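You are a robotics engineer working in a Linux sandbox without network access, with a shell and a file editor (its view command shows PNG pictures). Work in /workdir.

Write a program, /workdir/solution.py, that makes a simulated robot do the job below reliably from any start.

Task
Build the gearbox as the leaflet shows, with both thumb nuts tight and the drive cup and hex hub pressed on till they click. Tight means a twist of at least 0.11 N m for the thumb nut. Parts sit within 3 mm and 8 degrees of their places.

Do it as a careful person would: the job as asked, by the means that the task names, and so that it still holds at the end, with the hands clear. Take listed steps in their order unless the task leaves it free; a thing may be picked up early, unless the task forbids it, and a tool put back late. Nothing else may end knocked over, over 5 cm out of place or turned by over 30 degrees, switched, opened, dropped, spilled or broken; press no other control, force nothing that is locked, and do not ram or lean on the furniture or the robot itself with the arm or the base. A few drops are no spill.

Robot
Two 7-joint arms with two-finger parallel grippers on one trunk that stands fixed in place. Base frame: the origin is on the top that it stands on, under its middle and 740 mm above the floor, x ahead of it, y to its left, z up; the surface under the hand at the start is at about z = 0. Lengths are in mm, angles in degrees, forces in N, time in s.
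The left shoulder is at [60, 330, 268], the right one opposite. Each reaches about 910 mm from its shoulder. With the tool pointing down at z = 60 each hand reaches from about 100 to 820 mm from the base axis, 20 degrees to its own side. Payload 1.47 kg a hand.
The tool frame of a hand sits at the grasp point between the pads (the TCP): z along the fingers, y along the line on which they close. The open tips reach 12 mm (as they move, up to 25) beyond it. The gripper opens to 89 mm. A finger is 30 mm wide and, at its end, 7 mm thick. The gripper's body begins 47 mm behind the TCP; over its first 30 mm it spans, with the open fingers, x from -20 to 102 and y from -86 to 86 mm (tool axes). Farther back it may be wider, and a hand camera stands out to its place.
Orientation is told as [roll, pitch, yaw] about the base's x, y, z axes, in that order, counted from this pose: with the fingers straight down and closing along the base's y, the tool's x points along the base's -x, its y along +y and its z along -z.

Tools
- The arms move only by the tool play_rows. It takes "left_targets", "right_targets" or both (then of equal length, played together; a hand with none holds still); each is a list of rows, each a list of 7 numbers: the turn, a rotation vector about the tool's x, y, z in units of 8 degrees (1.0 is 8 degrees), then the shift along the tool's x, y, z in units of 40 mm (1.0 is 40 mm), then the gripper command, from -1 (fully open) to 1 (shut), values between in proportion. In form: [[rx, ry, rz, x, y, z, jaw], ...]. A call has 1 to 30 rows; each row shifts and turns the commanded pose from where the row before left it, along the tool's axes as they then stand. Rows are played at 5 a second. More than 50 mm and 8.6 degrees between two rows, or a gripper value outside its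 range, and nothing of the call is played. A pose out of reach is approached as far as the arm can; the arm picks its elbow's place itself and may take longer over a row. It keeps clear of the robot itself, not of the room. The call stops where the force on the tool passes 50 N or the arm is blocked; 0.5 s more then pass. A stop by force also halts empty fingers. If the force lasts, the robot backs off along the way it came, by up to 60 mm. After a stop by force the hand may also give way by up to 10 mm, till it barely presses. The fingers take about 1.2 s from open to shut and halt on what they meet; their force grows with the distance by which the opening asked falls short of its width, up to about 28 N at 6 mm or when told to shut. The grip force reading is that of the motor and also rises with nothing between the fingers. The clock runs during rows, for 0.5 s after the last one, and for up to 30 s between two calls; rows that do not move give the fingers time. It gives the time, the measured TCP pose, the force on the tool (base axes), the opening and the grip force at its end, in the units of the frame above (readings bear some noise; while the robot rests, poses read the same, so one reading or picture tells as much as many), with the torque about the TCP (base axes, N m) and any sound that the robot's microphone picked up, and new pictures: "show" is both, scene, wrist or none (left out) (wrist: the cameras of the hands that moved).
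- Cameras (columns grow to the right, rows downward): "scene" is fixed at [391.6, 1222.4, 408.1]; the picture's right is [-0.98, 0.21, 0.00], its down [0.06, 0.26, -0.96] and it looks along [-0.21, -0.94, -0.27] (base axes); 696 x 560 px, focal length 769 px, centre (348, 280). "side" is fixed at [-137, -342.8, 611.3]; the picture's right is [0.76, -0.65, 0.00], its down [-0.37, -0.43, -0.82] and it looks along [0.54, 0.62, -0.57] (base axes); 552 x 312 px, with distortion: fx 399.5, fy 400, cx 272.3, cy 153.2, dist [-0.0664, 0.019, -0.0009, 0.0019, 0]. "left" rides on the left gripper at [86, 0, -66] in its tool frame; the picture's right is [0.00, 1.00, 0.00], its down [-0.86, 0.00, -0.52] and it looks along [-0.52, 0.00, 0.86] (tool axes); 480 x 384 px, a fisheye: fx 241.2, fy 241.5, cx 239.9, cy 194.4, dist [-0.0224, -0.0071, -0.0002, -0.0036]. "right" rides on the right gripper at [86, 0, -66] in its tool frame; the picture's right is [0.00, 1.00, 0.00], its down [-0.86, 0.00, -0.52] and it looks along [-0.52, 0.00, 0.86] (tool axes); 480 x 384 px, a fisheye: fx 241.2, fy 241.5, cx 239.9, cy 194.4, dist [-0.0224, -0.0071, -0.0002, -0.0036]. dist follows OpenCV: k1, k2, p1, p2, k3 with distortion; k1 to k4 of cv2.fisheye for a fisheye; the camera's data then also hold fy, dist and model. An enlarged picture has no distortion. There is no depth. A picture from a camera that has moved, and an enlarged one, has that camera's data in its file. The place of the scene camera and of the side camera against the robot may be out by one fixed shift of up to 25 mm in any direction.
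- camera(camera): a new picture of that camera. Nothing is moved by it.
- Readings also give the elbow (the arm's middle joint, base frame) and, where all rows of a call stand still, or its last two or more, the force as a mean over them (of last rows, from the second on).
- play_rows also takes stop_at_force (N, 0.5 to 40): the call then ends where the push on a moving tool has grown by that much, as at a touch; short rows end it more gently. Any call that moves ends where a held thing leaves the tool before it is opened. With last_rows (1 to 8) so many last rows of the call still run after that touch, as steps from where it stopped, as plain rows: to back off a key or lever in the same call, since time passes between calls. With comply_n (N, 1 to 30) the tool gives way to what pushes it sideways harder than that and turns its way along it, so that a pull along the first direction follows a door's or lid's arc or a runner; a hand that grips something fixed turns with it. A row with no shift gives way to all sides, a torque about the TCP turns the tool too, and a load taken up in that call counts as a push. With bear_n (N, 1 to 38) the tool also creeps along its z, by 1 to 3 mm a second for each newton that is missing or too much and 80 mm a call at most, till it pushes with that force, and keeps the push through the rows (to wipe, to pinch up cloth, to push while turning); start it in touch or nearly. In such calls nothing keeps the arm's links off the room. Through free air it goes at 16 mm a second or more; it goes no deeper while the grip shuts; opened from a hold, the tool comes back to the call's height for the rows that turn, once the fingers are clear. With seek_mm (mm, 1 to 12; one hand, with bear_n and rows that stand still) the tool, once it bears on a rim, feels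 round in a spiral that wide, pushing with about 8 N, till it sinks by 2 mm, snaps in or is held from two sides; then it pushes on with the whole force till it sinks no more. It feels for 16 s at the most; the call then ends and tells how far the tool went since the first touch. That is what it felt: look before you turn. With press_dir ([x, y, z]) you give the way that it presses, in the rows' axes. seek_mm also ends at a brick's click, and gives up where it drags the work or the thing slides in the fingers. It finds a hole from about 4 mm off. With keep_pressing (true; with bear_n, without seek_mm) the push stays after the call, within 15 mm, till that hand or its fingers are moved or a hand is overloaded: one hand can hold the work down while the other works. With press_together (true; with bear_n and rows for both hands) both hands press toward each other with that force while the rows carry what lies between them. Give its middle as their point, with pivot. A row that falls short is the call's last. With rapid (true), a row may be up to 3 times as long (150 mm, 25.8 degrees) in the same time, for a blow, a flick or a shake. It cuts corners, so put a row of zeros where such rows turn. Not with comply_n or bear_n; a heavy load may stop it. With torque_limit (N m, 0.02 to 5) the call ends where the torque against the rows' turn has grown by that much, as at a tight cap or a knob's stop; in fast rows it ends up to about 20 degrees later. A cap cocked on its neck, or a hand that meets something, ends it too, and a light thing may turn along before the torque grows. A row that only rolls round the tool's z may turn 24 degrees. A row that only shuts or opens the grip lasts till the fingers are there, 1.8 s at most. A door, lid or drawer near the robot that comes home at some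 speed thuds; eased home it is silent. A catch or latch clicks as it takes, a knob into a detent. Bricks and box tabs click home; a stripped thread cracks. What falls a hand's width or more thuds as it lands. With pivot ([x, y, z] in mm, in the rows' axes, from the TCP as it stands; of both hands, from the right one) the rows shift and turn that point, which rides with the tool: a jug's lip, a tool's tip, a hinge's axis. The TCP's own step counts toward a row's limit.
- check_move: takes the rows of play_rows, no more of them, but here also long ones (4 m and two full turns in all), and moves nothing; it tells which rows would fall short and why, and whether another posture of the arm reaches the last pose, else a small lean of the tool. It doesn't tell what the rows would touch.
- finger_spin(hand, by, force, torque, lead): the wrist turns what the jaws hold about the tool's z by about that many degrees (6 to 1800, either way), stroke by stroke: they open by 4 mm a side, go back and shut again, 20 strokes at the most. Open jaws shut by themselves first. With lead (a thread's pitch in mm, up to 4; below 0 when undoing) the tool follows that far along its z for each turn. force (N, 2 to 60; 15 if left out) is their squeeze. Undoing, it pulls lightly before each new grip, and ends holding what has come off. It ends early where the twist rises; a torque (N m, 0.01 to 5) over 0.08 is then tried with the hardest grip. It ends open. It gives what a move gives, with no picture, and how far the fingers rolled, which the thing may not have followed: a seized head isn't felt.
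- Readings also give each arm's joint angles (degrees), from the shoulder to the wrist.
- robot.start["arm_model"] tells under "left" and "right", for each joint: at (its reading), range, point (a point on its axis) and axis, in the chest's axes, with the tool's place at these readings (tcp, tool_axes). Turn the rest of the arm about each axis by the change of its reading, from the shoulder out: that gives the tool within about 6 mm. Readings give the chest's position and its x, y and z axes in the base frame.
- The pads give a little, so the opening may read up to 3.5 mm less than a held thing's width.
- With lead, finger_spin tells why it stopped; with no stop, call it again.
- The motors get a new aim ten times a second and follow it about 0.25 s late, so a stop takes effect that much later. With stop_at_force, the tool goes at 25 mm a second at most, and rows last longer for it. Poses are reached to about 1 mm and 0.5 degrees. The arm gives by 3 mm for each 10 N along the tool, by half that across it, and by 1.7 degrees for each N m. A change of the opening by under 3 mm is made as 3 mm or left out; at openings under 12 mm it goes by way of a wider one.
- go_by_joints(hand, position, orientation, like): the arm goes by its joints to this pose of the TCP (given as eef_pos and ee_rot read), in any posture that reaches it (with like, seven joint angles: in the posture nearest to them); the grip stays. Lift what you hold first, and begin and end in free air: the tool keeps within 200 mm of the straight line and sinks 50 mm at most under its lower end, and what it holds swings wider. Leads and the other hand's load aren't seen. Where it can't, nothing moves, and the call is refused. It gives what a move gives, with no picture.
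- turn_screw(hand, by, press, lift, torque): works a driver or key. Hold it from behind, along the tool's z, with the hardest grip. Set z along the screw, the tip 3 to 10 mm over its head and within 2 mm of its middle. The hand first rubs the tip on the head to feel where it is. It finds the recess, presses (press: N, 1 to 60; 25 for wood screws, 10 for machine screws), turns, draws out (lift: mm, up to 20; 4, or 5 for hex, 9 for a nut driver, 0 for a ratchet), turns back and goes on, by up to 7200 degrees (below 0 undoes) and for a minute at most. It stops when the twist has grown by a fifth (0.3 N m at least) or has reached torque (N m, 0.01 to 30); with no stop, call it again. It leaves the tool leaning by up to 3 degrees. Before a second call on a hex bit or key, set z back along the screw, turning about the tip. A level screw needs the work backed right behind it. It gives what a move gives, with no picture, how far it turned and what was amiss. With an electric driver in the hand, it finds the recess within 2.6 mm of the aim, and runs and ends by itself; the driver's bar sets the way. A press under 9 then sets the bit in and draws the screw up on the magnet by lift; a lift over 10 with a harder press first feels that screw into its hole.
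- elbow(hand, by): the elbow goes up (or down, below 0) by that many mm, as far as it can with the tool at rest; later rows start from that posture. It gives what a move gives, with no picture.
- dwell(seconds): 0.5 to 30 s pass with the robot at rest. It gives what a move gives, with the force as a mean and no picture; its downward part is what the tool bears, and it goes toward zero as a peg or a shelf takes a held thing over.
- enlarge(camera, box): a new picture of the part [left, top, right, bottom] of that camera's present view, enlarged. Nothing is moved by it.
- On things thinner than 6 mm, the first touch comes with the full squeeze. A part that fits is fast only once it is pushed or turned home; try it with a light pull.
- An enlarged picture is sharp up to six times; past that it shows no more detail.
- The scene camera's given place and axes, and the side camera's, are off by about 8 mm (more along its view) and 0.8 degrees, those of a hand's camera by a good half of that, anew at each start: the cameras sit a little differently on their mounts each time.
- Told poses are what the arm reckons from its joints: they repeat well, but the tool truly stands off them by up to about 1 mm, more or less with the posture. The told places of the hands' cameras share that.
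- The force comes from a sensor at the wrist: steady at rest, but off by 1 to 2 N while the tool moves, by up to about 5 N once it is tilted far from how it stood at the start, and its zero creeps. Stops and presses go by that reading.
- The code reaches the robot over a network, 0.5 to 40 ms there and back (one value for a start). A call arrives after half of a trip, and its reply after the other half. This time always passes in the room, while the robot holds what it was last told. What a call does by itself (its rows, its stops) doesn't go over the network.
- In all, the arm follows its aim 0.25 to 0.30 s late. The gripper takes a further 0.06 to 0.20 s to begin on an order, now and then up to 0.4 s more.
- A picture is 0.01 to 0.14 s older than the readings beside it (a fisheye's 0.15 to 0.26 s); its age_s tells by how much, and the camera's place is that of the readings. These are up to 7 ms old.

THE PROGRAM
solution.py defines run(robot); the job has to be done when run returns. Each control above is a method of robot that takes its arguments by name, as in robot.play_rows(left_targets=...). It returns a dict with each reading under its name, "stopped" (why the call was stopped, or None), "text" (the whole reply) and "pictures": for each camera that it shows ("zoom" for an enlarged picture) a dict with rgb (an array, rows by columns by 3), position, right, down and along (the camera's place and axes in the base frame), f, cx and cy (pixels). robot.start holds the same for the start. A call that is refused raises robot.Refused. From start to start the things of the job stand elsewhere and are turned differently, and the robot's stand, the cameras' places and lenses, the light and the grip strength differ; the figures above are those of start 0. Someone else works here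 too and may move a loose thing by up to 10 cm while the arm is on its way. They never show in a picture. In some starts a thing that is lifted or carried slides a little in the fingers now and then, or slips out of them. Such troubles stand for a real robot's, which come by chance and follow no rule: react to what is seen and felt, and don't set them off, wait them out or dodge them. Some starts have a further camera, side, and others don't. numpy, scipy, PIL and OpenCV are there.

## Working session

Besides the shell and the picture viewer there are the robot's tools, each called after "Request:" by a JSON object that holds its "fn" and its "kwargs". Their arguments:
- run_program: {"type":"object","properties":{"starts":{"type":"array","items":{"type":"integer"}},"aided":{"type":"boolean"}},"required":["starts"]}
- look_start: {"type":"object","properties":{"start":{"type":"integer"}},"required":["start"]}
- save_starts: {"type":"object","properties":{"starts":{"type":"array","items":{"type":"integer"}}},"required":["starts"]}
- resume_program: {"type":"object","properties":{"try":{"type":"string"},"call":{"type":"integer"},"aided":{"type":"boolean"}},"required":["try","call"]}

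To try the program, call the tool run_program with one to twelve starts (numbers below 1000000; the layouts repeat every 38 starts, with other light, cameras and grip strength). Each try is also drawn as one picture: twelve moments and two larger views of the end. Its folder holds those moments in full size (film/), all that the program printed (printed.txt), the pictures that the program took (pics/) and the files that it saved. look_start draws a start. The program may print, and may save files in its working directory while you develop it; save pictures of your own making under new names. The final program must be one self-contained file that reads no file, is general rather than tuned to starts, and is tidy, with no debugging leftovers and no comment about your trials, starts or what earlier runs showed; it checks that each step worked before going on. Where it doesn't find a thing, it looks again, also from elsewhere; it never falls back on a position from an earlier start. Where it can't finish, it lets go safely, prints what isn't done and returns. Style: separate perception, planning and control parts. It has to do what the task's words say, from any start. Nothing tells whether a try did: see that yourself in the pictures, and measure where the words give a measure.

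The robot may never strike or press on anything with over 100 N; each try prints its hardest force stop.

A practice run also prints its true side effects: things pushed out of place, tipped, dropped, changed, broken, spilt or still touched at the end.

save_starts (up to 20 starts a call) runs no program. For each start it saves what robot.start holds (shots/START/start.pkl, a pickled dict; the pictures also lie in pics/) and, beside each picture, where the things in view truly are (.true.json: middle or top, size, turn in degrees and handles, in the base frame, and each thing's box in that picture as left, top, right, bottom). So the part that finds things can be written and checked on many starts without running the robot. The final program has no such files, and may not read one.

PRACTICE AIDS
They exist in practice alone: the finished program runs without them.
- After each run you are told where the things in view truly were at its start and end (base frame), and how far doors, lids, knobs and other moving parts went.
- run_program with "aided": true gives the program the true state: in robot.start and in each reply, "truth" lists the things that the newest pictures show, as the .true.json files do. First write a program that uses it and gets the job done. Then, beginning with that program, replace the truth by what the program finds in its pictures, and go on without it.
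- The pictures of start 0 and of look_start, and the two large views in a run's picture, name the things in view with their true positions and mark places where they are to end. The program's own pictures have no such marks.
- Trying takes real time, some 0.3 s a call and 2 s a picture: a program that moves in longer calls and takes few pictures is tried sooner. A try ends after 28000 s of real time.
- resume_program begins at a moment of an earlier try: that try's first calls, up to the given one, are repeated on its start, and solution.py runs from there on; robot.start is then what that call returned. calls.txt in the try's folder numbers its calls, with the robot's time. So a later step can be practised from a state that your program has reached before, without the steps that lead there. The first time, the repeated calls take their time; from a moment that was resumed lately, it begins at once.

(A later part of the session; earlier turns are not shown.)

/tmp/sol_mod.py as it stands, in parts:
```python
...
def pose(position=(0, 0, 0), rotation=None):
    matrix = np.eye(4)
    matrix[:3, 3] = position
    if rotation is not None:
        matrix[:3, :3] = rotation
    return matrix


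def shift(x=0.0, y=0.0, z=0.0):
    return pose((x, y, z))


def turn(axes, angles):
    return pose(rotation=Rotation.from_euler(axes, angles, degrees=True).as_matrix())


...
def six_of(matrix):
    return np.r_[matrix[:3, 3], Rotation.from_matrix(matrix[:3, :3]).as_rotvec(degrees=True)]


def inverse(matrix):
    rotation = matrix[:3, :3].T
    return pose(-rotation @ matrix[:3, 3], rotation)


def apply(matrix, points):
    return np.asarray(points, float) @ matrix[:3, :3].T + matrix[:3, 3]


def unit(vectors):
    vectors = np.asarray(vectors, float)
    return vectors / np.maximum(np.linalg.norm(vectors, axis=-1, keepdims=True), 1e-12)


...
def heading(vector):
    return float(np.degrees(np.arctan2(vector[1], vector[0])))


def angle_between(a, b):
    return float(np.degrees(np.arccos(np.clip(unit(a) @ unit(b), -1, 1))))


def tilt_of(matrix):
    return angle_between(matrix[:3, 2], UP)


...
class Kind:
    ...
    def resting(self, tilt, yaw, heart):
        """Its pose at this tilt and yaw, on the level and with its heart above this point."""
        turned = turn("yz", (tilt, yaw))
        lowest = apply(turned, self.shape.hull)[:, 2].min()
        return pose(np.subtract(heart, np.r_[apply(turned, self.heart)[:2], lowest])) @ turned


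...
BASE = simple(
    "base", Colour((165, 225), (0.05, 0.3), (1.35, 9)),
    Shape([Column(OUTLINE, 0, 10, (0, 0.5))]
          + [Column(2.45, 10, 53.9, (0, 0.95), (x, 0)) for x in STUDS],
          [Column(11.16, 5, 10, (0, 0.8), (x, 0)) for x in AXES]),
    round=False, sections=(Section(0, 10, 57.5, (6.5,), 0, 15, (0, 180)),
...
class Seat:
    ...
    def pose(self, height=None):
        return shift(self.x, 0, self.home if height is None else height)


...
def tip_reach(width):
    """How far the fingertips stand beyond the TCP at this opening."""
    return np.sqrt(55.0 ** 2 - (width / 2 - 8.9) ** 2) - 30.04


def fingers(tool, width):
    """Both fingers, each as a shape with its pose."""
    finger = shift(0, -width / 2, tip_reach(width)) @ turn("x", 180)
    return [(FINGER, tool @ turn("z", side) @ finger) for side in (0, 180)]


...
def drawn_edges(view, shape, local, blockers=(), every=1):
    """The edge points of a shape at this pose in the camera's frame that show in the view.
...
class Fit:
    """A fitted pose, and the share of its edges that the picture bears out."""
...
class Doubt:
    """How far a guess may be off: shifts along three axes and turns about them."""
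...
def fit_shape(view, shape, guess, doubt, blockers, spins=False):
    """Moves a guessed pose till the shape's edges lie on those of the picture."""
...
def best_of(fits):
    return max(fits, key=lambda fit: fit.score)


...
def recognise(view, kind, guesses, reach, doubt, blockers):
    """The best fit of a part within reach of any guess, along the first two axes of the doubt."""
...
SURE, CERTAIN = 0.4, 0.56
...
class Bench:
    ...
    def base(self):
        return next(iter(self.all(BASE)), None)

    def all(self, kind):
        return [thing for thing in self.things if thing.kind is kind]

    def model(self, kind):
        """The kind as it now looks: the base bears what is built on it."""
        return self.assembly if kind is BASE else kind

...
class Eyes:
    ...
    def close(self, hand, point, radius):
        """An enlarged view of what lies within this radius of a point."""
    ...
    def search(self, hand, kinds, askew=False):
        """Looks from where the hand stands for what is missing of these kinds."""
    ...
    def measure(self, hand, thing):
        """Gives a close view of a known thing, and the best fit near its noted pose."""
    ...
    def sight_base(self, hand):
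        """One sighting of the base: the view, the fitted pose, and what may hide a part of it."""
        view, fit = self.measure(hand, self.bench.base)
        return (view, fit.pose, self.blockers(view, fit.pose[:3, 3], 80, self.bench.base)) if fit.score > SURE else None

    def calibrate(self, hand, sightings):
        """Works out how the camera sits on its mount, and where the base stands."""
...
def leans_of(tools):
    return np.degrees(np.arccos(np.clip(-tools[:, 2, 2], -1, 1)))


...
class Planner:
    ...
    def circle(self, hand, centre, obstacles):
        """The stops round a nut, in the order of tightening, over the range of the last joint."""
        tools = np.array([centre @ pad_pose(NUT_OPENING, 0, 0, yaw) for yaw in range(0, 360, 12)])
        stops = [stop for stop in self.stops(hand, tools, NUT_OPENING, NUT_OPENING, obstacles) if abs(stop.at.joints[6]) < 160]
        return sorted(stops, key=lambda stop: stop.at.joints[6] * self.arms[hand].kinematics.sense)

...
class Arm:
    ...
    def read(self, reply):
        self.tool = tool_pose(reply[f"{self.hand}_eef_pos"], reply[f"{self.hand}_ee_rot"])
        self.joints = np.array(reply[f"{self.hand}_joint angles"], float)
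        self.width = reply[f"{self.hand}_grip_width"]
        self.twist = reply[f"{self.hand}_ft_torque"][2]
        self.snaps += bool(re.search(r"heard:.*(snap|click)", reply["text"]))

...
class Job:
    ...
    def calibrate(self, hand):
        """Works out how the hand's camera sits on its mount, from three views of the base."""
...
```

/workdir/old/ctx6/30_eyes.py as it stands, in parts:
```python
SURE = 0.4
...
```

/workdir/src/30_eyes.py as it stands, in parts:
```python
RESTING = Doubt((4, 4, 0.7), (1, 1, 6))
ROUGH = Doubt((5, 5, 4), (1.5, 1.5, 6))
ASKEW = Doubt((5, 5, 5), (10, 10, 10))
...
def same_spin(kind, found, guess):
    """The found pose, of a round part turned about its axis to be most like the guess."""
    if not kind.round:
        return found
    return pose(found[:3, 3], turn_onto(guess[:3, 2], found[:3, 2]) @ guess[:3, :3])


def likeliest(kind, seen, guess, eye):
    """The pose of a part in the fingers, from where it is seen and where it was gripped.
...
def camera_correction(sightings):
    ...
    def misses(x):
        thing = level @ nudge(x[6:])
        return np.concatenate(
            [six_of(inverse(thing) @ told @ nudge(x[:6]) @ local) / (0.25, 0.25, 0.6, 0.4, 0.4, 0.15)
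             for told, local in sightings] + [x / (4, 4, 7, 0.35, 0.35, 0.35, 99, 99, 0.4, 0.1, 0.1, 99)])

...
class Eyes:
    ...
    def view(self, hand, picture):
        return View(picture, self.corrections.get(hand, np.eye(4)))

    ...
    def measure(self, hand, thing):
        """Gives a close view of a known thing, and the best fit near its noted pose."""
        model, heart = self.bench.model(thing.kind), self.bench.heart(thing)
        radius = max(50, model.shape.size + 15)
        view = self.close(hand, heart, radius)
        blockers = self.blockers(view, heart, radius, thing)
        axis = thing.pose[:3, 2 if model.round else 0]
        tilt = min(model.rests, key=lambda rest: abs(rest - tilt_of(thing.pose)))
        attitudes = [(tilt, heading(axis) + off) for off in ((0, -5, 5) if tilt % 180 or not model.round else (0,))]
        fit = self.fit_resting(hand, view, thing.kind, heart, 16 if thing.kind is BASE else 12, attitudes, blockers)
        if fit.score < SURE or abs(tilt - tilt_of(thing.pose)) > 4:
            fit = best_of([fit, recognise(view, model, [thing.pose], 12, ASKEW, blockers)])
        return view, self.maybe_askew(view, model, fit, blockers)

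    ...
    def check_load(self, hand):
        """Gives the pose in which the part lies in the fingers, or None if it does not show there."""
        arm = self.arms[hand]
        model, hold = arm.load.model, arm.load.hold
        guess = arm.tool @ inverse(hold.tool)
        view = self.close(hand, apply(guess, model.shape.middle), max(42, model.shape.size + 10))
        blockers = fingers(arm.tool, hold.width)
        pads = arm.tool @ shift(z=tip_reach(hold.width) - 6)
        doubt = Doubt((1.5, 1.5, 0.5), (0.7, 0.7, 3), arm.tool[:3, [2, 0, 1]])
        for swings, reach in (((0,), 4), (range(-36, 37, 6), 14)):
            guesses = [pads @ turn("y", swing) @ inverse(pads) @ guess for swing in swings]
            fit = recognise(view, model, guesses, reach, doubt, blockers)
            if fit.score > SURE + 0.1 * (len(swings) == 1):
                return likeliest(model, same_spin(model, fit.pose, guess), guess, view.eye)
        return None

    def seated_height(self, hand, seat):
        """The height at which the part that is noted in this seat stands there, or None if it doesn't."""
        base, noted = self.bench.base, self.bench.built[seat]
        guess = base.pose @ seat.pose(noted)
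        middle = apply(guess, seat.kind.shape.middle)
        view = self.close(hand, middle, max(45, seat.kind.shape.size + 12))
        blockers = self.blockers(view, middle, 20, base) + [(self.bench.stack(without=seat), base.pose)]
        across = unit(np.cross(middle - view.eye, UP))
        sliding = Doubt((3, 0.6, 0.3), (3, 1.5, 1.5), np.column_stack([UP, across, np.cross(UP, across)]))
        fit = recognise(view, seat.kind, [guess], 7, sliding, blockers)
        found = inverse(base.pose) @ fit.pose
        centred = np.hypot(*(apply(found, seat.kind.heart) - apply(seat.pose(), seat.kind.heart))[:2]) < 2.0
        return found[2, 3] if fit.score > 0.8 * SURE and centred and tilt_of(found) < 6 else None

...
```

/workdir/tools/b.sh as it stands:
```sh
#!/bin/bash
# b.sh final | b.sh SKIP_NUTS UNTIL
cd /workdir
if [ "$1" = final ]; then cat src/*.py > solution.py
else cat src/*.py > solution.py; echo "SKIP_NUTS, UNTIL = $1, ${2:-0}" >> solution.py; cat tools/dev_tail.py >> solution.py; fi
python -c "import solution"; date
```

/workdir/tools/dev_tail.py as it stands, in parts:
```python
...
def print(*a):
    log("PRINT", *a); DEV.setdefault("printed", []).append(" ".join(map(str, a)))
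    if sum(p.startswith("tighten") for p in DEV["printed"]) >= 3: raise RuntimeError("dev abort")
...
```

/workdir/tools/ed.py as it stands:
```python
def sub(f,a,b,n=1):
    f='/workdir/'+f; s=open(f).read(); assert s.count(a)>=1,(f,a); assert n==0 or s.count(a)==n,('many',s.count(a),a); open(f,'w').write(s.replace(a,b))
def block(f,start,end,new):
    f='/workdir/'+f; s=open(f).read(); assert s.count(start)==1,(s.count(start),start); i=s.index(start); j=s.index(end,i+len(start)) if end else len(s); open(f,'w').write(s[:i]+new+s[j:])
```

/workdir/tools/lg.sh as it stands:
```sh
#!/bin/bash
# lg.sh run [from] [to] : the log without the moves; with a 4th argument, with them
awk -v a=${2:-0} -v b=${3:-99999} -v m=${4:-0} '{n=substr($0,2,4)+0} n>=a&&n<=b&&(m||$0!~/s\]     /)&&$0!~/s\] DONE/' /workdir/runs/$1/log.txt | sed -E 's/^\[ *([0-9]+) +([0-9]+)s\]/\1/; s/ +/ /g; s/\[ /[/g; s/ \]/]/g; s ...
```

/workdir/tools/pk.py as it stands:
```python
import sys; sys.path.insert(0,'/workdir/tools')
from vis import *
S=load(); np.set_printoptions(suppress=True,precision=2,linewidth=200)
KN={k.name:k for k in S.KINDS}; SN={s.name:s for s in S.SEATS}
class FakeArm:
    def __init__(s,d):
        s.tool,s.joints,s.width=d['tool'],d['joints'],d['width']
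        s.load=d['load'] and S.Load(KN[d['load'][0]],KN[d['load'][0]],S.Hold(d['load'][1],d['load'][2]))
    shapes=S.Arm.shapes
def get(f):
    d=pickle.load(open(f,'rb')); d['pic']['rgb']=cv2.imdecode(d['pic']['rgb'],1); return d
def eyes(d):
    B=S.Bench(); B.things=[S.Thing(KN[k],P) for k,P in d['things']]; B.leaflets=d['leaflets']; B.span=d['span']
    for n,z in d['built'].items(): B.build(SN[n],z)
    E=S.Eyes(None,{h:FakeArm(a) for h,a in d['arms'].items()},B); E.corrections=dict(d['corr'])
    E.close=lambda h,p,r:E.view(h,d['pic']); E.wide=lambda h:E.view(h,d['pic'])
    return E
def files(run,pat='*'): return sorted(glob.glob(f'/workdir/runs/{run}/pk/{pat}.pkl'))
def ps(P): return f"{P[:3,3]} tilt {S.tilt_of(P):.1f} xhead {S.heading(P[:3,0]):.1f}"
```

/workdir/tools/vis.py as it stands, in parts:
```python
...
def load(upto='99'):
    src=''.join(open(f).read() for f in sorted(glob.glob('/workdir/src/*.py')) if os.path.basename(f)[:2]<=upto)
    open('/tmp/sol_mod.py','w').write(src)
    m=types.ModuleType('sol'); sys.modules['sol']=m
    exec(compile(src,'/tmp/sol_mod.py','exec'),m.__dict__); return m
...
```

```bash
cd /workdir; cat > /tmp/me.py <<'EOF'
exec(open('/workdir/tools/pk.py').read())
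run=sys.argv[1]
for f in files(run,'*_me'):
    d=get(f)
    if d['kind']!='base' or d['hand'] not in d['corr']: continue
    E=eyes(d); h=d['hand']; out=[]
    for D in (S.Doubt((4,4,0.7),(1,1,6)),S.Doubt((4,4,0.3),(0.2,0.2,6)),S.Doubt((4,4,0.1),(0.07,0.07,6))):
        S.RESTING=D; E.bench.base.pose=d['was']; v,fit=E.measure(h,E.bench.base); P=fit.pose
        out.append((fit.score,*S.apply(P,(0,0,40)),S.tilt_of(P),S.heading(P[:3,0])))
    o=np.array(out)
    if o[0,4]>0.55 or np.abs(o[:,1:4]-o[0,1:4]).max()>0.6 or np.ptp(o[:,0])>0.05:
        print(f.split('/')[-1][:4],h[0],f"lean{S.leans_of(E.arms[h].tool[None])[0]:.0f}",*[f"| {a[0]:.2f} {a[1]:.1f} {a[2]:.1f} {a[3]-40:.1f} t{a[4]:.1f} h{a[5]:.1f}" for a in o])
EOF
(python /tmp/me.py 027_start80 > /tmp/a.txt & python /tmp/me.py 027_start79 > /tmp/b.txt; wait); cat /tmp/a.txt; echo; cat /tmp/b.txt
```

```text
0134 l lean1 | 0.59 411.2 -76.1 2.5 t1.0 h30.2 | 0.60 411.2 -76.2 2.4 t1.0 h30.3 | 0.52 412.4 -75.2 0.0 t0.0 h29.9
0216 r lean0 | 0.62 411.4 -76.1 -0.2 t0.6 h31.0 | 0.59 411.1 -76.1 0.0 t0.0 h30.7 | 0.58 411.1 -76.1 0.0 t0.0 h30.7
0318 l lean1 | 0.68 410.0 -75.2 0.3 t1.3 h28.9 | 0.62 410.1 -75.2 0.1 t0.1 h29.0 | 0.62 410.0 -75.2 0.0 t0.0 h29.0
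0465 l lean60 | 0.56 411.1 -75.5 0.6 t1.8 h29.2 | 0.56 411.1 -75.5 0.6 t1.8 h29.2 | 0.56 411.1 -75.5 0.6 t1.8 h29.2
0470 l lean60 | 0.51 409.8 -75.8 0.0 t0.0 h28.9 | 0.64 411.2 -75.7 -0.0 t0.0 h28.6 | 0.64 411.2 -75.7 -0.0 t0.0 h28.6
0542 r lean0 | 0.69 411.3 -75.8 -0.4 t0.8 h29.1 | 0.68 411.3 -75.9 -0.1 t0.0 h28.8 | 0.67 411.3 -75.9 -0.0 t0.0 h28.8
0547 r lean1 | 0.66 411.3 -75.8 -0.5 t0.8 h29.2 | 0.64 411.4 -75.9 -0.1 t0.0 h28.9 | 0.64 411.4 -75.9 -0.0 t0.0 h28.9
0552 r lean0 | 0.66 411.4 -75.9 -0.4 t0.7 h29.1 | 0.65 411.5 -76.0 -0.1 t0.0 h28.8 | 0.65 411.5 -76.0 -0.0 t0.0 h28.8
0559 r lean0 | 0.67 412.6 -74.6 -0.5 t0.8 h29.1 | 0.65 412.7 -74.7 -0.1 t0.0 h28.7 | 0.65 412.7 -74.7 -0.0 t0.0 h28.7

0197 r lean0 | 0.75 273.8 99.3 0.6 t0.6 h-115.7 | 0.76 274.0 98.7 0.1 t0.0 h-115.9 | 0.75 274.0 98.8 0.0 t0.0 h-115.9
0258 l lean0 | 0.67 275.1 98.3 -0.5 t0.7 h-114.9 | 0.63 275.3 98.4 -0.2 t0.1 h-115.1 | 0.62 275.3 98.6 -0.0 t0.0 h-115.2
0341 r lean0 | 0.68 275.9 98.1 -0.9 t0.3 h-114.6 | 0.66 275.4 97.8 -0.2 t0.0 h-114.7 | 0.64 275.2 97.7 -0.0 t0.0 h-114.8
0417 l lean30 | 0.64 274.4 98.2 0.1 t0.7 h-116.1 | 0.63 274.4 98.4 -0.1 t0.0 h-116.3 | 0.62 274.4 98.3 -0.0 t0.0 h-116.3
0427 l lean29 | 0.63 274.5 98.7 -0.2 t0.6 h-116.2 | 0.61 274.5 98.7 -0.1 t0.0 h-116.3 | 0.61 274.5 98.6 -0.0 t0.0 h-116.3
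```

```bash
cd /workdir; cat > /tmp/ca.py <<'EOF'
exec(open('/workdir/tools/pk.py').read())
import re,os
def sets():
  for run in sorted(glob.glob('/workdir/runs/02*/log.txt')):
    L=open(run).read().split('\n'); name=run.split('/')[-2]; me=[]; last=None
    for l in L:
        m=re.match(r'\[ *(\d+).*?\] measure base (.) ([\d.]+)',l)
        if m and float(m.group(3))>0.4: me.append((int(m.group(1)),m.group(2)))
        m=re.match(r'\[ *(\d+).*?\] calibration',l)
        if m and m.group(1)!=last:
            last=m.group(1); fs=[files(name,f'{c:04d}_me') for c,h in me[-3:] if h==me[-1][1]]
            if all(fs): yield name,[get(f[0]) for f in fs]
if __name__=='__main__':
  cc=S.camera_correction
  for name,ds in sets():
    si=[]
    for d in ds:
        E=eyes(d); E.bench.base.pose=d['was']; si.append(E.sight_base(d['hand']))
    si=list(filter(None,si)); rec=S.recognise; out=[]
    def r(*a):
        f=rec(*a); out.append(f"{f.score:.2f}/{S.tilt_of(f.pose):.1f}"); return f
    def c(s):
        x=cc(s); out.append(f"{S.six_of(x[0])} {x[2]:.1f}\n    "); return x
    S.recognise=r; S.camera_correction=c; E.calibrate(d['hand'],si); S.recognise=rec
    print(name,d['hand'],'\n    ',*out)
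EOF
python /tmp/ca.py | grep -v "^ *$"
```

```text
020_start6 left 
     0.61/0.9 0.59/0.6 0.63/0.7 [-1.07  1.97  4.1  -0.01  0.34  0.11] 2.4
     0.61/0.6 0.58/0.5 0.62/1.1 [ 0.61  1.64  4.87 -0.12 -0.09  0.31] 1.8
     0.61/0.8 0.59/0.4 0.63/0.5 [-0.79  1.98  4.18 -0.01  0.27  0.13] 2.2
020_start6 right 
     0.67/0.2 0.66/1.2 0.65/0.6 [ 4.06  1.32 -1.95 -0.18 -0.1  -0.09] 2.1
     0.67/0.0 0.66/0.9 0.65/0.5 [ 4.01  1.36 -1.97 -0.17 -0.09 -0.08] 1.9
     0.67/0.0 0.66/0.9 0.65/0.5 [ 4.01  1.36 -1.98 -0.17 -0.09 -0.08] 1.9
020_start8 left 
     0.65/0.7 0.67/0.5 0.66/0.6 [-0.02  1.35 -8.28 -0.05 -0.09  0.4 ] 1.8
     0.65/0.5 0.67/0.4 0.66/0.5 [-0.04  1.36 -8.3  -0.05 -0.09  0.37] 1.7
     0.65/0.5 0.67/0.4 0.66/0.5 [-0.04  1.37 -8.31 -0.04 -0.08  0.37] 1.7
020_start8 right 
     0.70/0.4 0.65/0.1 0.68/0.7 [-1.42 -0.34 -9.91 -0.26  0.31 -0.16] 2.1
     0.70/0.1 0.66/0.2 0.68/0.5 [-1.38 -0.34 -9.95 -0.26  0.3  -0.15] 2.0
     0.70/0.1 0.66/0.2 0.68/0.5 [-1.38 -0.34 -9.95 -0.26  0.3  -0.15] 2.0
020_start8 left 
     0.65/0.4 0.70/0.3 0.67/0.7 [ 0.71  0.99 -8.26 -0.16 -0.27  0.55] 2.0
     0.65/0.5 0.70/0.4 0.68/0.7 [ 0.75  0.99 -8.27 -0.16 -0.28  0.53] 1.9
     0.66/0.6 0.70/0.4 0.68/0.7 [ 0.75  1.   -8.28 -0.16 -0.28  0.53] 1.9
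020_start8 right 
     0.71/0.4 0.65/0.1 0.69/0.7 [-1.12 -0.68 -9.72 -0.33  0.25 -0.11] 1.6
     0.71/0.1 0.66/0.3 0.69/0.5 [-1.07 -0.69 -9.74 -0.33  0.24 -0.1 ] 1.5
     0.71/0.1 0.66/0.3 0.69/0.4 [-1.09 -0.7  -9.73 -0.33  0.25 -0.1 ] 1.5
020_start8 left 
     0.66/0.5 0.70/0.4 0.67/0.6 [ 0.38  1.07 -8.24 -0.13 -0.15  0.48] 2.2
     0.65/0.5 0.70/0.3 0.67/0.7 [ 0.42  1.07 -8.27 -0.13 -0.16  0.46] 2.2
     0.65/0.5 0.70/0.4 0.67/0.7 [ 0.42  1.07 -8.26 -0.13 -0.16  0.46] 2.2
020_start8 right 
     0.71/0.4 0.65/0.1 0.68/0.7 [-1.24 -0.71 -9.82 -0.35  0.27 -0.12] 1.6
     0.71/0.1 0.66/0.3 0.68/0.4 [-1.19 -0.71 -9.84 -0.35  0.26 -0.11] 1.6
     0.71/0.1 0.66/0.3 0.68/0.4 [-1.19 -0.71 -9.84 -0.35  0.26 -0.11] 1.6
020_start8 left 
     0.66/0.5 0.70/0.3 0.66/0.6 [ 0.21  1.22 -8.19 -0.1  -0.16  0.48] 2.0
     0.66/0.5 0.70/0.3 0.67/0.7 [ 0.23  1.22 -8.2  -0.1  -0.17  0.46] 2.0
     0.66/0.5 0.70/0.4 0.67/0.7 [ 0.24  1.23 -8.2  -0.09 -0.17  0.46] 2.0
020_start8 right 
     0.70/0.4 0.65/0.2 0.67/0.7 [-1.02 -0.67 -9.75 -0.34  0.24 -0.08] 1.8
     0.70/0.1 0.66/0.3 0.67/0.4 [-1.   -0.65 -9.78 -0.34  0.24 -0.07] 1.8
     0.70/0.1 0.66/0.3 0.67/0.4 [-1.   -0.65 -9.78 -0.34  0.24 -0.07] 1.8
020_start8 left 
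     0.66/0.4 0.70/0.3 0.66/0.7 [ 0.61  1.39 -8.32 -0.09 -0.24  0.53] 2.0
     0.66/0.5 0.70/0.4 0.67/0.8 [ 0.62  1.41 -8.35 -0.08 -0.25  0.51] 2.0
     0.66/0.5 0.70/0.4 0.67/0.8 [ 0.62  1.4  -8.35 -0.08 -0.25  0.51] 2.0
020_start8 right 
     0.70/0.4 0.64/0.1 0.68/0.7 [-1.22 -0.87 -9.79 -0.38  0.26 -0.1 ] 1.9
     0.70/0.1 0.66/0.3 0.68/0.4 [-1.21 -0.87 -9.8  -0.38  0.25 -0.1 ] 1.9
     0.70/0.1 0.66/0.3 0.68/0.4 [-1.2  -0.86 -9.8  -0.38  0.25 -0.1 ] 1.9
020_start8 left 
     0.66/0.4 0.71/0.4 0.68/0.7 [ 0.52  1.13 -8.33 -0.13 -0.21  0.52] 2.1
     0.66/0.5 0.71/0.4 0.68/0.8 [ 0.54  1.14 -8.35 -0.13 -0.21  0.5 ] 2.1
     0.66/0.5 0.71/0.4 0.68/0.8 [ 0.54  1.15 -8.36 -0.13 -0.22  0.5 ] 2.1
020_start8 right 
     0.70/0.4 0.66/0.1 0.68/0.6 [-1.04 -0.44 -9.73 -0.27  0.19 -0.06] 1.7
     0.70/0.2 0.67/0.2 0.69/0.4 [-1.03 -0.42 -9.75 -0.26  0.19 -0.05] 1.7
     0.70/0.2 0.67/0.2 0.68/0.4 [-1.01 -0.41 -9.76 -0.26  0.18 -0.05] 1.6
020_start8 left 
     0.66/0.5 0.70/0.4 0.67/0.7 [ 0.9   1.49 -8.29 -0.05 -0.29  0.57] 2.2
     0.66/0.5 0.70/0.4 0.68/0.8 [ 0.93  1.51 -8.32 -0.05 -0.3   0.55] 2.2
     0.66/0.5 0.70/0.4 0.68/0.8 [ 0.94  1.51 -8.32 -0.05 -0.3   0.55] 2.2
020_start8 right 
     0.70/0.4 0.65/0.1 0.68/0.7 [-1.16 -0.64 -9.85 -0.33  0.23 -0.08] 1.8
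     0.70/0.1 0.66/0.3 0.68/0.4 [-1.09 -0.65 -9.89 -0.33  0.21 -0.08] 1.8
     0.70/0.1 0.66/0.3 0.68/0.4 [-1.09 -0.65 -9.89 -0.33  0.21 -0.08] 1.8
020_start8 left 
     0.66/0.3 0.70/0.4 0.67/0.7 [ 0.46  1.2  -8.12 -0.11 -0.19  0.46] 2.0
     0.67/0.4 0.70/0.4 0.67/0.8 [ 0.48  1.21 -8.14 -0.1  -0.2   0.46] 2.0
     0.67/0.4 0.70/0.4 0.67/0.8 [ 0.48  1.2  -8.14 -0.1  -0.2   0.45] 2.0
020_start8 right 
     0.70/0.4 0.66/0.1 0.68/0.7 [-1.11 -0.5  -9.8  -0.27  0.25 -0.14] 1.7
     0.70/0.1 0.67/0.2 0.68/0.5 [-1.1  -0.51 -9.82 -0.28  0.25 -0.13] 1.7
     0.70/0.1 0.67/0.2 0.68/0.5 [-1.09 -0.51 -9.83 -0.28  0.25 -0.13] 1.7
020_start8 left 
     0.66/0.5 0.71/0.3 0.68/0.7 [ 1.05  1.47 -8.35 -0.09 -0.31  0.57] 2.4
     0.66/0.6 0.71/0.4 0.68/0.8 [ 1.06  1.49 -8.39 -0.08 -0.31  0.55] 2.3
     0.66/0.6 0.71/0.4 0.68/0.8 [ 1.06  1.5  -8.39 -0.08 -0.31  0.55] 2.3
020_start8 right 
     0.71/0.4 0.64/0.1 0.66/0.1 [ -0.53   0.46 -10.47  -0.03   0.17  -0.01] 1.5
     0.71/0.3 0.65/0.1 0.67/0.2 [ -0.49   0.48 -10.5   -0.03   0.16  -0.  ] 1.5
     0.71/0.3 0.65/0.1 0.67/0.2 [ -0.49   0.48 -10.5   -0.03   0.16  -0.  ] 1.5
020_start8 left 
     0.66/0.5 0.70/0.3 0.68/0.7 [ 0.86  1.33 -8.35 -0.08 -0.32  0.57] 2.2
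     0.66/0.6 0.70/0.4 0.68/0.8 [ 0.91  1.32 -8.36 -0.08 -0.33  0.55] 2.2
     0.66/0.6 0.70/0.4 0.68/0.8 [ 0.89  1.32 -8.35 -0.08 -0.33  0.55] 2.2
020_start8 right 
     0.70/0.4 0.65/0.1 0.66/0.7 [-1.3  -0.81 -9.72 -0.35  0.25 -0.14] 1.6
     0.70/0.2 0.66/0.3 0.67/0.5 [-1.27 -0.86 -9.74 -0.37  0.24 -0.13] 1.5
     0.70/0.2 0.66/0.3 0.67/0.5 [-1.27 -0.85 -9.75 -0.36  0.24 -0.13] 1.5
020_start8 left 
     0.66/0.5 0.70/0.4 0.67/0.7 [ 0.75  1.38 -8.25 -0.09 -0.28  0.58] 2.2
     0.66/0.5 0.70/0.4 0.67/0.8 [ 0.77  1.39 -8.27 -0.09 -0.28  0.57] 2.2
     0.66/0.5 0.70/0.4 0.67/0.8 [ 0.76  1.39 -8.27 -0.09 -0.28  0.57] 2.2
020_start8 right 
     0.71/0.4 0.66/0.1 0.68/0.7 [-1.4  -0.65 -9.82 -0.34  0.31 -0.17] 1.8
     0.71/0.1 0.67/0.3 0.68/0.4 [-1.36 -0.65 -9.84 -0.34  0.31 -0.16] 1.7
     0.71/0.1 0.67/0.3 0.68/0.4 [-1.36 -0.65 -9.85 -0.34  0.3  -0.16] 1.7
020_start8 left 
     0.65/0.4 0.70/0.4 0.67/0.7 [ 0.41  1.17 -8.28 -0.12 -0.22  0.52] 2.2
     0.66/0.5 0.70/0.4 0.67/0.7 [ 0.43  1.18 -8.3  -0.12 -0.23  0.51] 2.2
     0.66/0.5 0.70/0.4 0.67/0.8 [ 0.43  1.18 -8.3  -0.11 -0.23  0.51] 2.2
020_start8 right 
     0.72/0.4 0.65/0.1 0.68/0.7 [-1.6  -0.68 -9.84 -0.35  0.31 -0.16] 1.5
     0.72/0.1 0.66/0.3 0.68/0.5 [-1.59 -0.7  -9.85 -0.35  0.31 -0.15] 1.4
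     0.71/0.1 0.66/0.3 0.68/0.5 [-1.58 -0.7  -9.85 -0.35  0.31 -0.15] 1.4
022_start6 left 
     0.61/0.9 0.61/0.6 0.63/0.7 [-1.23  1.91  4.14  0.03  0.36  0.12] 2.1
     0.61/0.6 0.61/0.7 0.62/1.0 [ 0.12  1.64  4.79 -0.05  0.01  0.24] 1.9
     0.61/0.8 0.61/0.5 0.63/0.5 [-1.06  1.88  4.2   0.02  0.31  0.12] 2.0
022_start6 right 
     0.68/0.2 0.66/1.0 0.65/0.5 [ 3.93  1.29 -1.98 -0.21 -0.06  0.08] 1.9
     0.68/0.1 0.67/0.7 0.65/0.4 [ 3.92  1.29 -2.01 -0.21 -0.06  0.07] 1.7
     0.68/0.1 0.67/0.7 0.65/0.4 [ 3.93  1.29 -2.01 -0.21 -0.06  0.07] 1.7
022_start8 left 
     0.65/0.6 0.66/0.6 0.66/0.6 [-0.17  1.53 -8.31 -0.04 -0.06  0.37] 1.9
     0.65/0.4 0.66/0.4 0.66/0.5 [-0.2   1.54 -8.34 -0.04 -0.05  0.34] 1.8
     0.65/0.4 0.66/0.4 0.66/0.5 [-0.2   1.54 -8.34 -0.04 -0.05  0.34] 1.8
022_start8 right 
     0.70/0.5 0.65/0.1 0.68/0.7 [-1.11 -0.56 -9.7  -0.29  0.25 -0.11] 1.7
     0.70/0.1 0.67/0.2 0.68/0.5 [-1.08 -0.56 -9.71 -0.3   0.24 -0.1 ] 1.6
     0.70/0.1 0.67/0.2 0.68/0.5 [-1.09 -0.56 -9.71 -0.3   0.24 -0.1 ] 1.6
023_start38 right 
     0.69/0.2 0.66/0.2 0.66/0.1 [ 0.66 -1.97  0.44  0.03 -0.06  0.04] 0.5
     0.69/0.2 0.66/0.2 0.66/0.1 [ 0.65 -1.96  0.43  0.03 -0.06  0.03] 0.5
     0.69/0.2 0.66/0.2 0.66/0.1 [ 0.65 -1.96  0.43  0.03 -0.06  0.03] 0.5
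023_start38 left 
     0.58/0.2 0.59/0.7 0.62/0.3 [-4.48  1.54 -6.91 -0.01  0.36 -0.01] 2.4
     0.58/0.1 0.59/0.5 0.63/0.1 [-4.39  1.53 -6.99 -0.01  0.34  0.02] 2.1
     0.58/0.1 0.59/0.4 0.62/0.1 [-4.36  1.52 -7.01 -0.01  0.33  0.02] 2.1
023_start47 left 
     0.60/0.5 0.67/0.8 0.67/0.9 [ 0.48  1.7  -3.37 -0.1   0.06 -0.37] 3.3
     0.61/0.3 0.67/0.8 0.68/0.8 [ 0.68  1.72 -3.39 -0.09  0.01 -0.34] 2.9
     0.61/0.4 0.66/0.8 0.67/0.6 [ 1.21  1.94 -3.67 -0.04 -0.13 -0.29] 1.9
023_start47 right 
     0.63/0.5 0.68/0.7 0.64/0.9 [-1.59 -5.01  3.81 -0.33 -0.25 -0.22] 2.5
     0.63/0.3 0.68/0.5 0.64/0.5 [-1.69 -5.04  3.85 -0.34 -0.22 -0.24] 2.3
     0.63/0.3 0.68/0.5 0.64/0.5 [-1.7  -5.05  3.86 -0.34 -0.22 -0.24] 2.3
025_start39 right 
     0.68/0.5 0.65/0.6 0.63/0.5 [-0.18 -0.59  7.63  0.25  0.18 -0.08] 2.1
     0.67/0.3 0.65/0.4 0.63/0.4 [-0.17 -0.57  7.6   0.25  0.18 -0.08] 2.0
     0.67/0.3 0.65/0.4 0.63/0.4 [-0.17 -0.57  7.6   0.25  0.18 -0.08] 2.0
025_start39 left 
     0.66/0.7 0.64/0.2 0.65/0.8 [-3.7   3.59 -0.99 -0.13  0.26  0.1 ] 2.6
     0.66/0.4 0.64/0.5 0.65/0.5 [-3.61  3.52 -0.95 -0.15  0.24  0.11] 2.5
     0.66/0.4 0.64/0.5 0.65/0.6 [-3.61  3.52 -0.95 -0.15  0.24  0.11] 2.5
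025_start41 right 
     0.71/0.8 0.65/0.8 0.65/0.5 [-0.1  -1.32 -3.77 -0.14  0.09 -0.  ] 3.3
     0.71/0.6 0.65/0.8 0.65/0.3 [-0.06 -1.27 -3.83 -0.13  0.09 -0.  ] 3.1
     0.71/0.6 0.65/0.8 0.65/0.3 [-0.06 -1.26 -3.84 -0.13  0.09 -0.  ] 3.1
025_start41 left 
     0.63/0.1 0.63/0.8 0.62/1.2 [-6.12  4.35 -4.47  0.2  -0.17 -0.04] 2.4
     0.63/0.2 0.63/0.6 0.62/0.7 [-5.89  4.22 -4.45  0.17 -0.23 -0.02] 1.9
     0.63/0.3 0.63/0.5 0.62/0.7 [-5.87  4.18 -4.43  0.16 -0.23 -0.02] 1.9
027_start79 right 
     0.70/0.5 0.70/0.5 0.67/0.8 [ 1.22  0.25  5.64 -0.3  -0.06 -0.1 ] 1.4
     0.70/0.2 0.69/0.8 0.67/0.4 [ 1.9   0.39  6.17 -0.27 -0.23 -0.07] 1.8
     0.70/0.2 0.69/0.7 0.67/0.5 [ 1.93  0.38  6.21 -0.28 -0.24 -0.07] 1.9
027_start79 left 
     0.63/0.3 0.62/0.6 0.64/0.1 [ 4.99  4.88 -0.99 -0.2   0.1  -0.1 ] 1.3
     0.63/0.2 0.62/0.5 0.64/0.3 [ 5.03  4.82 -0.98 -0.22  0.09 -0.1 ] 1.3
     0.63/0.2 0.62/0.5 0.64/0.3 [ 5.03  4.8  -0.98 -0.22  0.09 -0.1 ] 1.3
027_start80 left 
     0.71/0.5 0.73/0.3 0.68/0.1 [-0.71 -1.19 -6.67  0.02 -0.23 -0.04] 1.0
     0.71/0.3 0.73/0.2 0.68/0.2 [-0.75 -1.25 -6.65  0.01 -0.22 -0.04] 0.9
     0.71/0.3 0.73/0.2 0.68/0.2 [-0.75 -1.25 -6.65  0.01 -0.22 -0.04] 0.9
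027_start80 right 
     0.65/0.5 0.65/0.5 0.66/0.4 [ 4.54  4.01  5.39 -0.35 -0.03 -0.05] 2.0
     0.66/0.2 0.65/0.6 0.63/1.2 [ 2.38  3.    6.31 -0.62  0.48 -0.21] 2.7
     0.65/0.1 0.65/0.8 0.63/0.8 [ 2.31  2.82  6.41 -0.66  0.5  -0.17] 2.7
```

```bash
cd /workdir; python - <<'EOF'
import sys; sys.path.insert(0,'tools')
from ed import *
sub('src/30_eyes.py','''(0.25, 0.25, 0.6, 0.4, 0.4, 0.15)''','''(0.3, 0.3, 0.7, 0.9, 0.9, 0.2)''')
sub('src/30_eyes.py','''x / (4, 4, 7, 0.35, 0.35, 0.35, 99, 99, 0.4, 0.1, 0.1, 99)''','''x / (4, 4, 7, 0.25, 0.25, 0.3, 99, 99, 0.4, 0.1, 0.1, 99)''')
sub('src/30_eyes.py','RESTING = Doubt((4, 4, 0.7), (1, 1, 6))','RESTING = Doubt((4, 4, 0.7), (1, 1, 6))\nUNMOVED = Doubt((1.5, 1.5, 0.5), (0.4, 0.4, 2))')
sub('src/30_eyes.py','''        if fit.score < SURE or abs(tilt - tilt_of(thing.pose)) > 4:
''','''        if thing.kind is BASE and hand in self.corrections:
            level = model.resting(0, heading(axis), heart * (1, 1, 0))
            unmoved = fit_shape(view, model.shape, level, UNMOVED, blockers)
            fit = unmoved if unmoved.score > fit.score - 0.02 else fit
        if fit.score < SURE or abs(tilt - tilt_of(thing.pose)) > 4:
''')
block('src/30_eyes.py','''        pads = arm.tool @ shift(z=tip_reach(hold.width) - 6)''','''    def seated_height''','''        pads = arm.tool @ shift(z=tip_reach(hold.width) - 6)
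        across = arm.tool[:3, 1]
        upward = unit(np.cross(across, apply(guess, model.shape.middle) - view.eye))
        doubt = Doubt((1.5, 1, 1.5), (0.7, 3, 0.7), np.column_stack([upward, across, np.cross(upward, across)]))
        fits = []
        for swings, slides in (((0,), (0,)), (range(-36, 37, 6), (0, 6)), (range(-72, 73, 8), (3, 12))):
            if best_of(fits + [Fit(guess, 0.0)]).score < CERTAIN:
                fits += [recognise(view, model, [shift(z=-slide) @ pads @ turn("y", swing) @ inverse(pads) @ guess
                                                 for swing in swings], 4 + 2 * (len(swings) > 1), doubt, blockers)
                         for slide in slides]
        fit = fits[0] if fits[0].score > best_of(fits).score - 0.04 else best_of(fits)
        return likeliest(model, same_spin(model, fit.pose, guess), guess, view.eye) if fit.score > SURE else None

''')
EOF
tools/b.sh final; cat > /tmp/ld.py <<'EOF'
exec(open('/workdir/tools/pk.py').read())
import time
rec=S.recognise; F=[]
def r(*a): F.append(rec(*a)); return F[-1]
S.recognise=r
for run in sys.argv[1:]:
  for f in files(run,'*_lo'):
    d=get(f); E=eyes(d); h=d['hand']; a=E.arms[h]; m=a.load.model; hold=a.load.hold; F.clear(); t=time.time()
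    P=E.check_load(h); G=a.tool@S.inverse(hold.tool); loc=lambda P:S.apply(S.inverse(a.tool)@P,m.shape.middle)
    off=None if P is None else loc(P)-loc(G); ang=0 if P is None else S.angle_between(P[:3,2],G[:3,2])
    if len(F)>1 or np.abs(off).max()>1.2 or ang>1.5: print(run[-2:],f.split('/')[-1][:4],h[0],m.name,*[f'{x.score:.2f}' for x in F],off,f'{ang:.1f} {time.time()-t:.1f}s')
EOF
(python /tmp/ld.py 027_start80 022_start6 022_start8 023_start38 > /tmp/a.txt & python /tmp/ld.py 027_start79 023_start47 025_start39 025_start41 > /tmp/b.txt; wait); cat /tmp/a.txt /tmp/b.txt
```

```text
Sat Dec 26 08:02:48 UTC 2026
80 0496 r drive cup 0.59 [-0.38 -1.43 -0.04] 0.3 0.1s
80 0513 r drive cup 0.71 [ 0.03 -1.3   0.44] 0.2 0.1s
80 0527 r drive cup 0.73 [ 0.   -1.41  0.17] 0.3 0.1s
38 0137 l input gear 0.56 [-0.16 -0.51 -1.23] 0.6 0.0s
79 0196 r output gear 0.65 [-0.26 -0.44 -1.52] 0.3 0.1s
79 0393 l bearing 0.81 [ 0.57 -1.52  0.85] 0.4 0.0s
79 0397 l bearing 0.34 0.49 0.34 0.49 0.30 [-6.49 -1.7   1.11] 30.5 0.4s
79 0426 l bearing 0.42 0.73 0.57 [-0.16 -0.33  0.18] 12.7 0.2s
39 0174 l output gear 0.80 [0.3  0.67 2.27] 0.1 0.1s
39 0209 l thumb nut 0.85 [ 0.03 -0.23  1.33] 0.0 0.0s
```

```bash
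cd /workdir; tools/lg.sh 027_start80 452 482 1 | cut -c1-150; cat > /tmp/l1.py <<'EOF'
exec(open('/workdir/tools/pk.py').read())
d=get(files('027_start80','0464_lo')[0]); E=eyes(d); h=d['hand']; a=E.arms[h]; m=a.load.model; hold=a.load.hold
G=a.tool@S.inverse(hold.tool); v=E.close(h,0,0); bl=S.fingers(a.tool,hold.width); loc=lambda P:S.apply(S.inverse(a.tool)@P,m.shape.middle)
rec=S.recognise; F=[]
def r(*a): F.append(rec(*a)); return F[-1]
S.recognise=r; P=E.check_load(h); print(F[0].score,loc(F[0].pose)-loc(G),loc(P)-loc(G))
f2=S.fit_shape(v,m.shape,S.pose(a.tool[:3,:3]@[0.9,-0.38,-3.02])@F[0].pose@S.inverse(S.pose(S.inverse(F[0].pose)[:3,:3]@(F[0].pose[:3,3]-G[:3,3]))),S.Doubt((1,1,1),(1,1,1)),bl,True); print(f2.score,loc(f2.pose)-loc(G))
ims=[]
for Q in (None,F[0].pose,f2.pose):
    im=np.clip(v.rgb*1.3,0,255).astype(np.uint8)
    if Q is not None:
        for p in S.drawn_edges(v,m.shape,S.inverse(v.pose)@Q,bl,1)[1]: cv2.circle(im,tuple(int(round(x*16)) for x in p),10,(0,255,0),-1,cv2.LINE_AA,4)
    H,W=im.shape[:2]; ims.append(cv2.resize(im[H//4:3*H//4,W//4:3*W//4,::-1],(420,420)))
cv2.imwrite('/workdir/v/a.png',np.hstack(ims))
EOF
python /tmp/l1.py
```

```text
452 play_ l 6 {'saf': 3} [389.5 66.7 28.1] [-0.2 0.2 150.2] w 26.0 F [0.0 0.6 0.2] Tz -0.01 3s stopped in row 6 (left hand): FORCE; the c 
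453 play_ l 1 [389.5 66.8 28.] [-0.2 0.2 150.2] w 33.1 F [0.0 0.4 -0.4] Tz -0.01 1s 
454 play_ l 6 [389.8 66.4 103.] [-0.3 0.2 150.3] w 33.1 F [-0.1 0.4 -0.6] Tz -0.01 2s 
455 play_ l 1 [389.7 66.5 102.8] [-0.3 0.2 150.3] w 27.1 F [-0.1 0.3 -0.4] Tz -0.01 2s 
456 go_by l [397.5 55.1 107.7] [0.2 -30.3 60.] w 27.1 F [-0.2 0.7 -0.7] Tz -0.03 2s 
458 measure drive cup l 0.74 [403.3 73.3 8.] t90.1 h-119.9 moved [-3.5 1.8 -0.2]
458 close_on the drive cup left [393.8 56.8 32.1] lean 30 cost 1.6
459 play_ l 17 {'saf': 5} [394.6 57.1 31.9] [0.2 -30.3 60.2] w 27.1 F [-0.1 0.2 -0.6] Tz -0.01 6s 
460 play_ l 1 [394.6 57.0 31.8] [0.2 -30.3 60.2] w 16.1 F [-0.1 0.3 -0.4] Tz -0.02 2s 
461 play_ l 6 [394.5 57.4 106.7] [0.0 -30.2 60.1] w 16.1 F [-0.1 0.3 -0.7] Tz -0.02 3s 
462 go_by l [390.8 -67.9 150.] [0.5 59.6 75.3] w 16.1 F [-0.3 0.5 -0.6] Tz 0.06 8s 
464 load drive cup 0.60 raw/used [-1.0 -0.2 -0.5] [-1.6 -0.1 0.5] 0.5
465 measure base l 0.56 [412.1 -76.3 0.6] t1.8 h29.2 moved [0.8 -0.5 0.7]
466 play_ l 15 {'saf': 6.0} [389.9 -68.0 84.1] [-2.8 59.8 72.3] w 16.1 F [0.1 0.5 -0.6] Tz 0.02 10s 
467 play_ l 7 {'saf': 6.0} [389.9 -69.1 73.8] [-2.8 59.9 72.3] w 16.1 F [-0.2 0.7 1.2] Tz 0.05 13s stopped in row 7 (left hand): FORCE; the c 
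467 lower drive cup True foot 53.7
468 play_ l 1 [389.2 -68.8 73.7] [-2.8 59.8 72.3] w 23.2 F [-0.1 0.5 -0.5] Tz 0.03 7s 
469 play_ l 6 [389.4 -68.6 148.4] [-2.9 59.8 72.3] w 23.2 F [0.1 0.5 -0.6] Tz 0.02 3s 
470 measure base l 0.51 [409.8 -75.8 0.] t0.0 h28.9 moved [-2.3 0.5 -0.6]
471 seated drive cup None 0.23 [2.5 -2.3 41.5] t0.1
472 go_by l [390.0 -131.7 139.2] [0.2 -17.9 99.8] w 23.2 F [0.0 0.6 -0.3] Tz 0.0 4s 
474 measure base l 0.81 [411.7 -76.5 0.] t0.3 h28.5 moved [1.9 -0.7 0.]
475 seated drive cup None 0.27 [4.1 -1.4 54.5] t0.2
476 go_by l [345.5 -106.2 139.2] [0.0 -18.0 20.1] w 23.2 F [-0.1 0.5 -0.5] Tz -0.02 3s 
478 measure base l 0.78 [411.3 -76.6 -0.3] t0.1 h28.7 moved [-0.4 -0.1 -0.3]
479 seated drive cup None 0.23 [0.4 3.0 46.1] t0.2
479 PRINT fit the drive cup: the drive cup does not stand in its place
480 go_by l [362.7 -117.9 182.5] [-0.2 0.0 40.2] w 23.2 F [-0.3 0.5 -0.5] Tz -0.01 2s 
0.6219080885877522 [-0.39 -0.52 -0.92] [-1.17 -0.33  0.26]
0.6677876410820905 [ 0.89 -0.39 -2.63]
```

View /workdir/v/a.png

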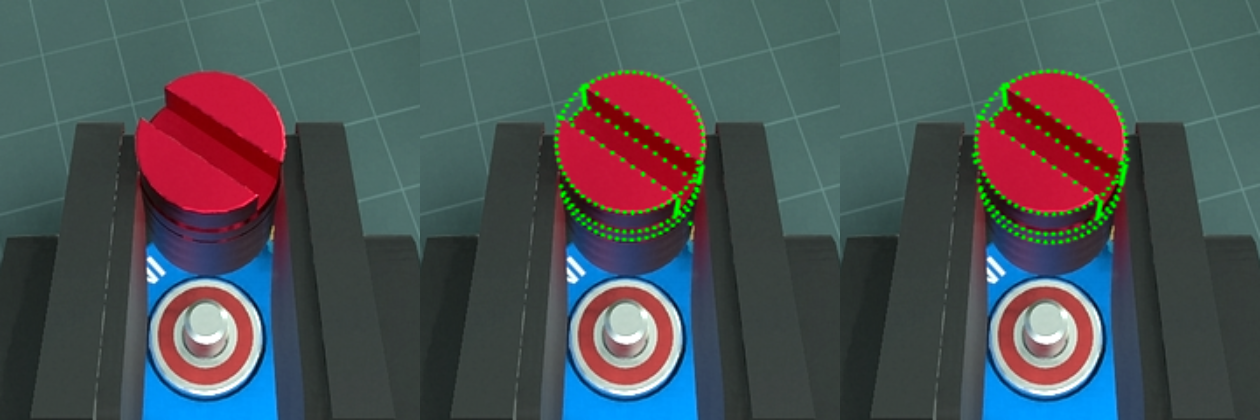

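```bash
cd /workdir; grep -h "\] lower " runs/02[2-7]*/log.txt | sed -E 's/.*lower //; s/(IN|OUT|middle) //' | sort | awk '{k=$0; sub(/ (True|False).*/,"",k); v[k]=v[k] " " ($(NF-2)=="False"?"!":"") $NF} END{for(k in v) print k, v[k]}'; grep -h "\] seated " runs/02[2-7]*/log.txt | sed -E 's/.*seated //; s/(IN|OUT|middle) //' | awk '{k=$0; sub(/ (None|[0-9]).*/,"",k); n=split(k,a," "); v[k]=v[k] " " $(n+1) "/" $(n+2)} END{for(k in v) print k, v[k]}'
```

```text
drive cup  53.7 53.8 54.5
hex hub  54.1
bearing in the base  !8.9 4.5 6.8 6.8 7.1 7.1 7.2 7.2 7.3 7.5 7.5 7.6 7.6 7.6 7.7 7.8 7.9 8.2 8.4 8.4 8.4 8.5 8.6
output gear  5.1 5.3 5.3 5.5 5.7 5.7 6.6
input gear  4.4 5.2 5.5 5.5 5.7 5.9 5.9
thumb nut  45.9 47.0 47.0 47.1 47.1 47.3 47.7 47.9 47.9 47.9 48.1
cluster gear  5.1 5.2 5.5 5.9 5.9 6.0 6.2
cover  10.0 10.2 10.4 10.4 10.6 10.9 9.6
bearing in the cover  !58.7 40.1 40.2 40.6 40.7 40.8 41.2 41.4 41.4 41.5
drive cup  50.26/0.64 47.01/0.60 46.3/0.56 45.82/0.60 48.27/0.65 46.26/0.66 44.53/0.69 None/0.23 None/0.27 None/0.23 52.62/0.58 44.93/0.64
hex hub  53.19/0.64 43.28/0.54
bearing in the base -0.01  0.33/[-0.
bearing in the base  5.73/0.82 3.56/0.83 5.87/0.85 4.85/0.86 4.62/0.84 4.93/0.86 5.03/0.72 4.67/0.83 4.94/0.82 4.99/0.83 4.89/0.85 4.85/0.82 5.06/0.84 4.77/0.84 5.08/0.78 4.93/0.86 4.98/0.89 3.53/0.75 4.97/0.84 5.05/0.88 3.09/0.34
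output gear  3.74/0.76 None/0.80 5.1/0.73 5.37/0.73 5.41/0.69 3.43/0.78 4.87/0.79 5.08/0.79
input gear  3.92/0.74 3.44/0.79 3.84/0.64 5.14/0.67 4.38/0.73 5.12/0.77 2.72/0.83
thumb nut  47.62/0.87 45.22/0.83 48.26/0.62 45.15/0.61 47.82/0.69 45.99/0.70 47.99/0.71 46.53/0.67 47.34/0.66 47.67/0.72 45.96/0.83 46.4/0.73 42.37/0.76 46.92/0.70 41.76/0.70 47.5/0.68 42.34/0.78 48.13/0.67 43.0/0.70
cluster gear  4.04/0.62 4.96/0.69 5.8/0.65 4.47/0.67 4.78/0.60 3.09/0.65 4.3/0.66
bearing in the cover  37.13/0.80 37.61/0.84 37.48/0.88 37.35/0.90 37.85/0.90 37.48/0.84 37.87/0.90 37.7/0.94 37.82/0.92
cover  10.5/0.64 10.1/0.69 10.04/0.61 9.95/0.66 9.8/0.65 10.02/0.66 9.86/0.65
```

```bash
cd /workdir; python - <<'EOF'
import re
from collections import Counter
L=open('runs/027_start80/log.txt').read().split('\n'); c=Counter(); n=Counter(); tp=0; np_=0; step=''; st=Counter()
for l in L:
    m=re.match(r'\[ *(\d+) +(\d+)s\] +(\S+)',l)
    if not m: continue
    k,t,w=int(m[1]),int(m[2]),m[3]
    if w=='STEP': step=l.split('STEP ')[1]
    st[step]+=t-tp
    d=re.search(r' (\d+)s ',l[13:]+' ')
    if w in('play_','go_by','dwell') and d:
        key=w+(' saf' if 'stop_at' in l else ' torque' if 'torque_l' in l else ' bear' if 'bear_n' in l else ' 1' if re.search(r'play_ . 1 ',l) else '')+(' T' if 'tighten' in step else '')
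        c[key]+=int(d[1]); n[key]+=1; c['gap before move']+=t-tp-int(d[1])
    else: c[w]+=t-tp; n[w]+=1
    tp=t
print([(k,v,n[k]) for k,v in c.most_common(18)]); print(dict(st))
EOF
tail -3 runs/027_start80/calls.txt | cut -c1-200
```

```text
[('play_ torque T', 886, 29), ('play_ saf', 426, 75), ('go_by', 269, 76), ('measure', 164, 84), ('play_ 1', 160, 74), ('play_', 148, 56), ('play_ T', 109, 22), ('play_ 1 T', 72, 20), ('identify', 70, 30), ('go_by T', 67, 6), ('gap before move', 63, 0), ('load', 61, 22), ('play_ bear', 50, 4), ('play_ saf T', 46, 4), ('seated', 39, 21), ('close_on', 15, 27), ('leaflets', 5, 3), ('DONE', 4, 21)]
{'find the kit': 108, "bring the base within both hands' reach": 1, 'fit the IN bearing in the base': 48, 'fit the middle bearing in the base': 40, 'fit the OUT bearing in the base': 45, 'fit the input gear': 37, 'fit the cluster gear': 72, 'fit the output gear': 113, 'fit the cover': 61, 'fit the IN thumb nut': 50, 'tighten the IN thumb nut': 619, 'fit the OUT thumb nut': 55, 'tighten the OUT thumb nut': 600, 'fit the IN bearing in the cover': 61, 'fit the middle bearing in the cover': 52, 'fit the OUT bearing in the cover': 118, 'fit the drive cup': 341, 'press the drive cup home': 54, 'fit the hex hub': 124, 'press the hex hub home': 54, 'take the hands away': 4}
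612 1027.2 s enlarge
613 1030.0 s go_by_joints
614 1031.0 s dwell
```

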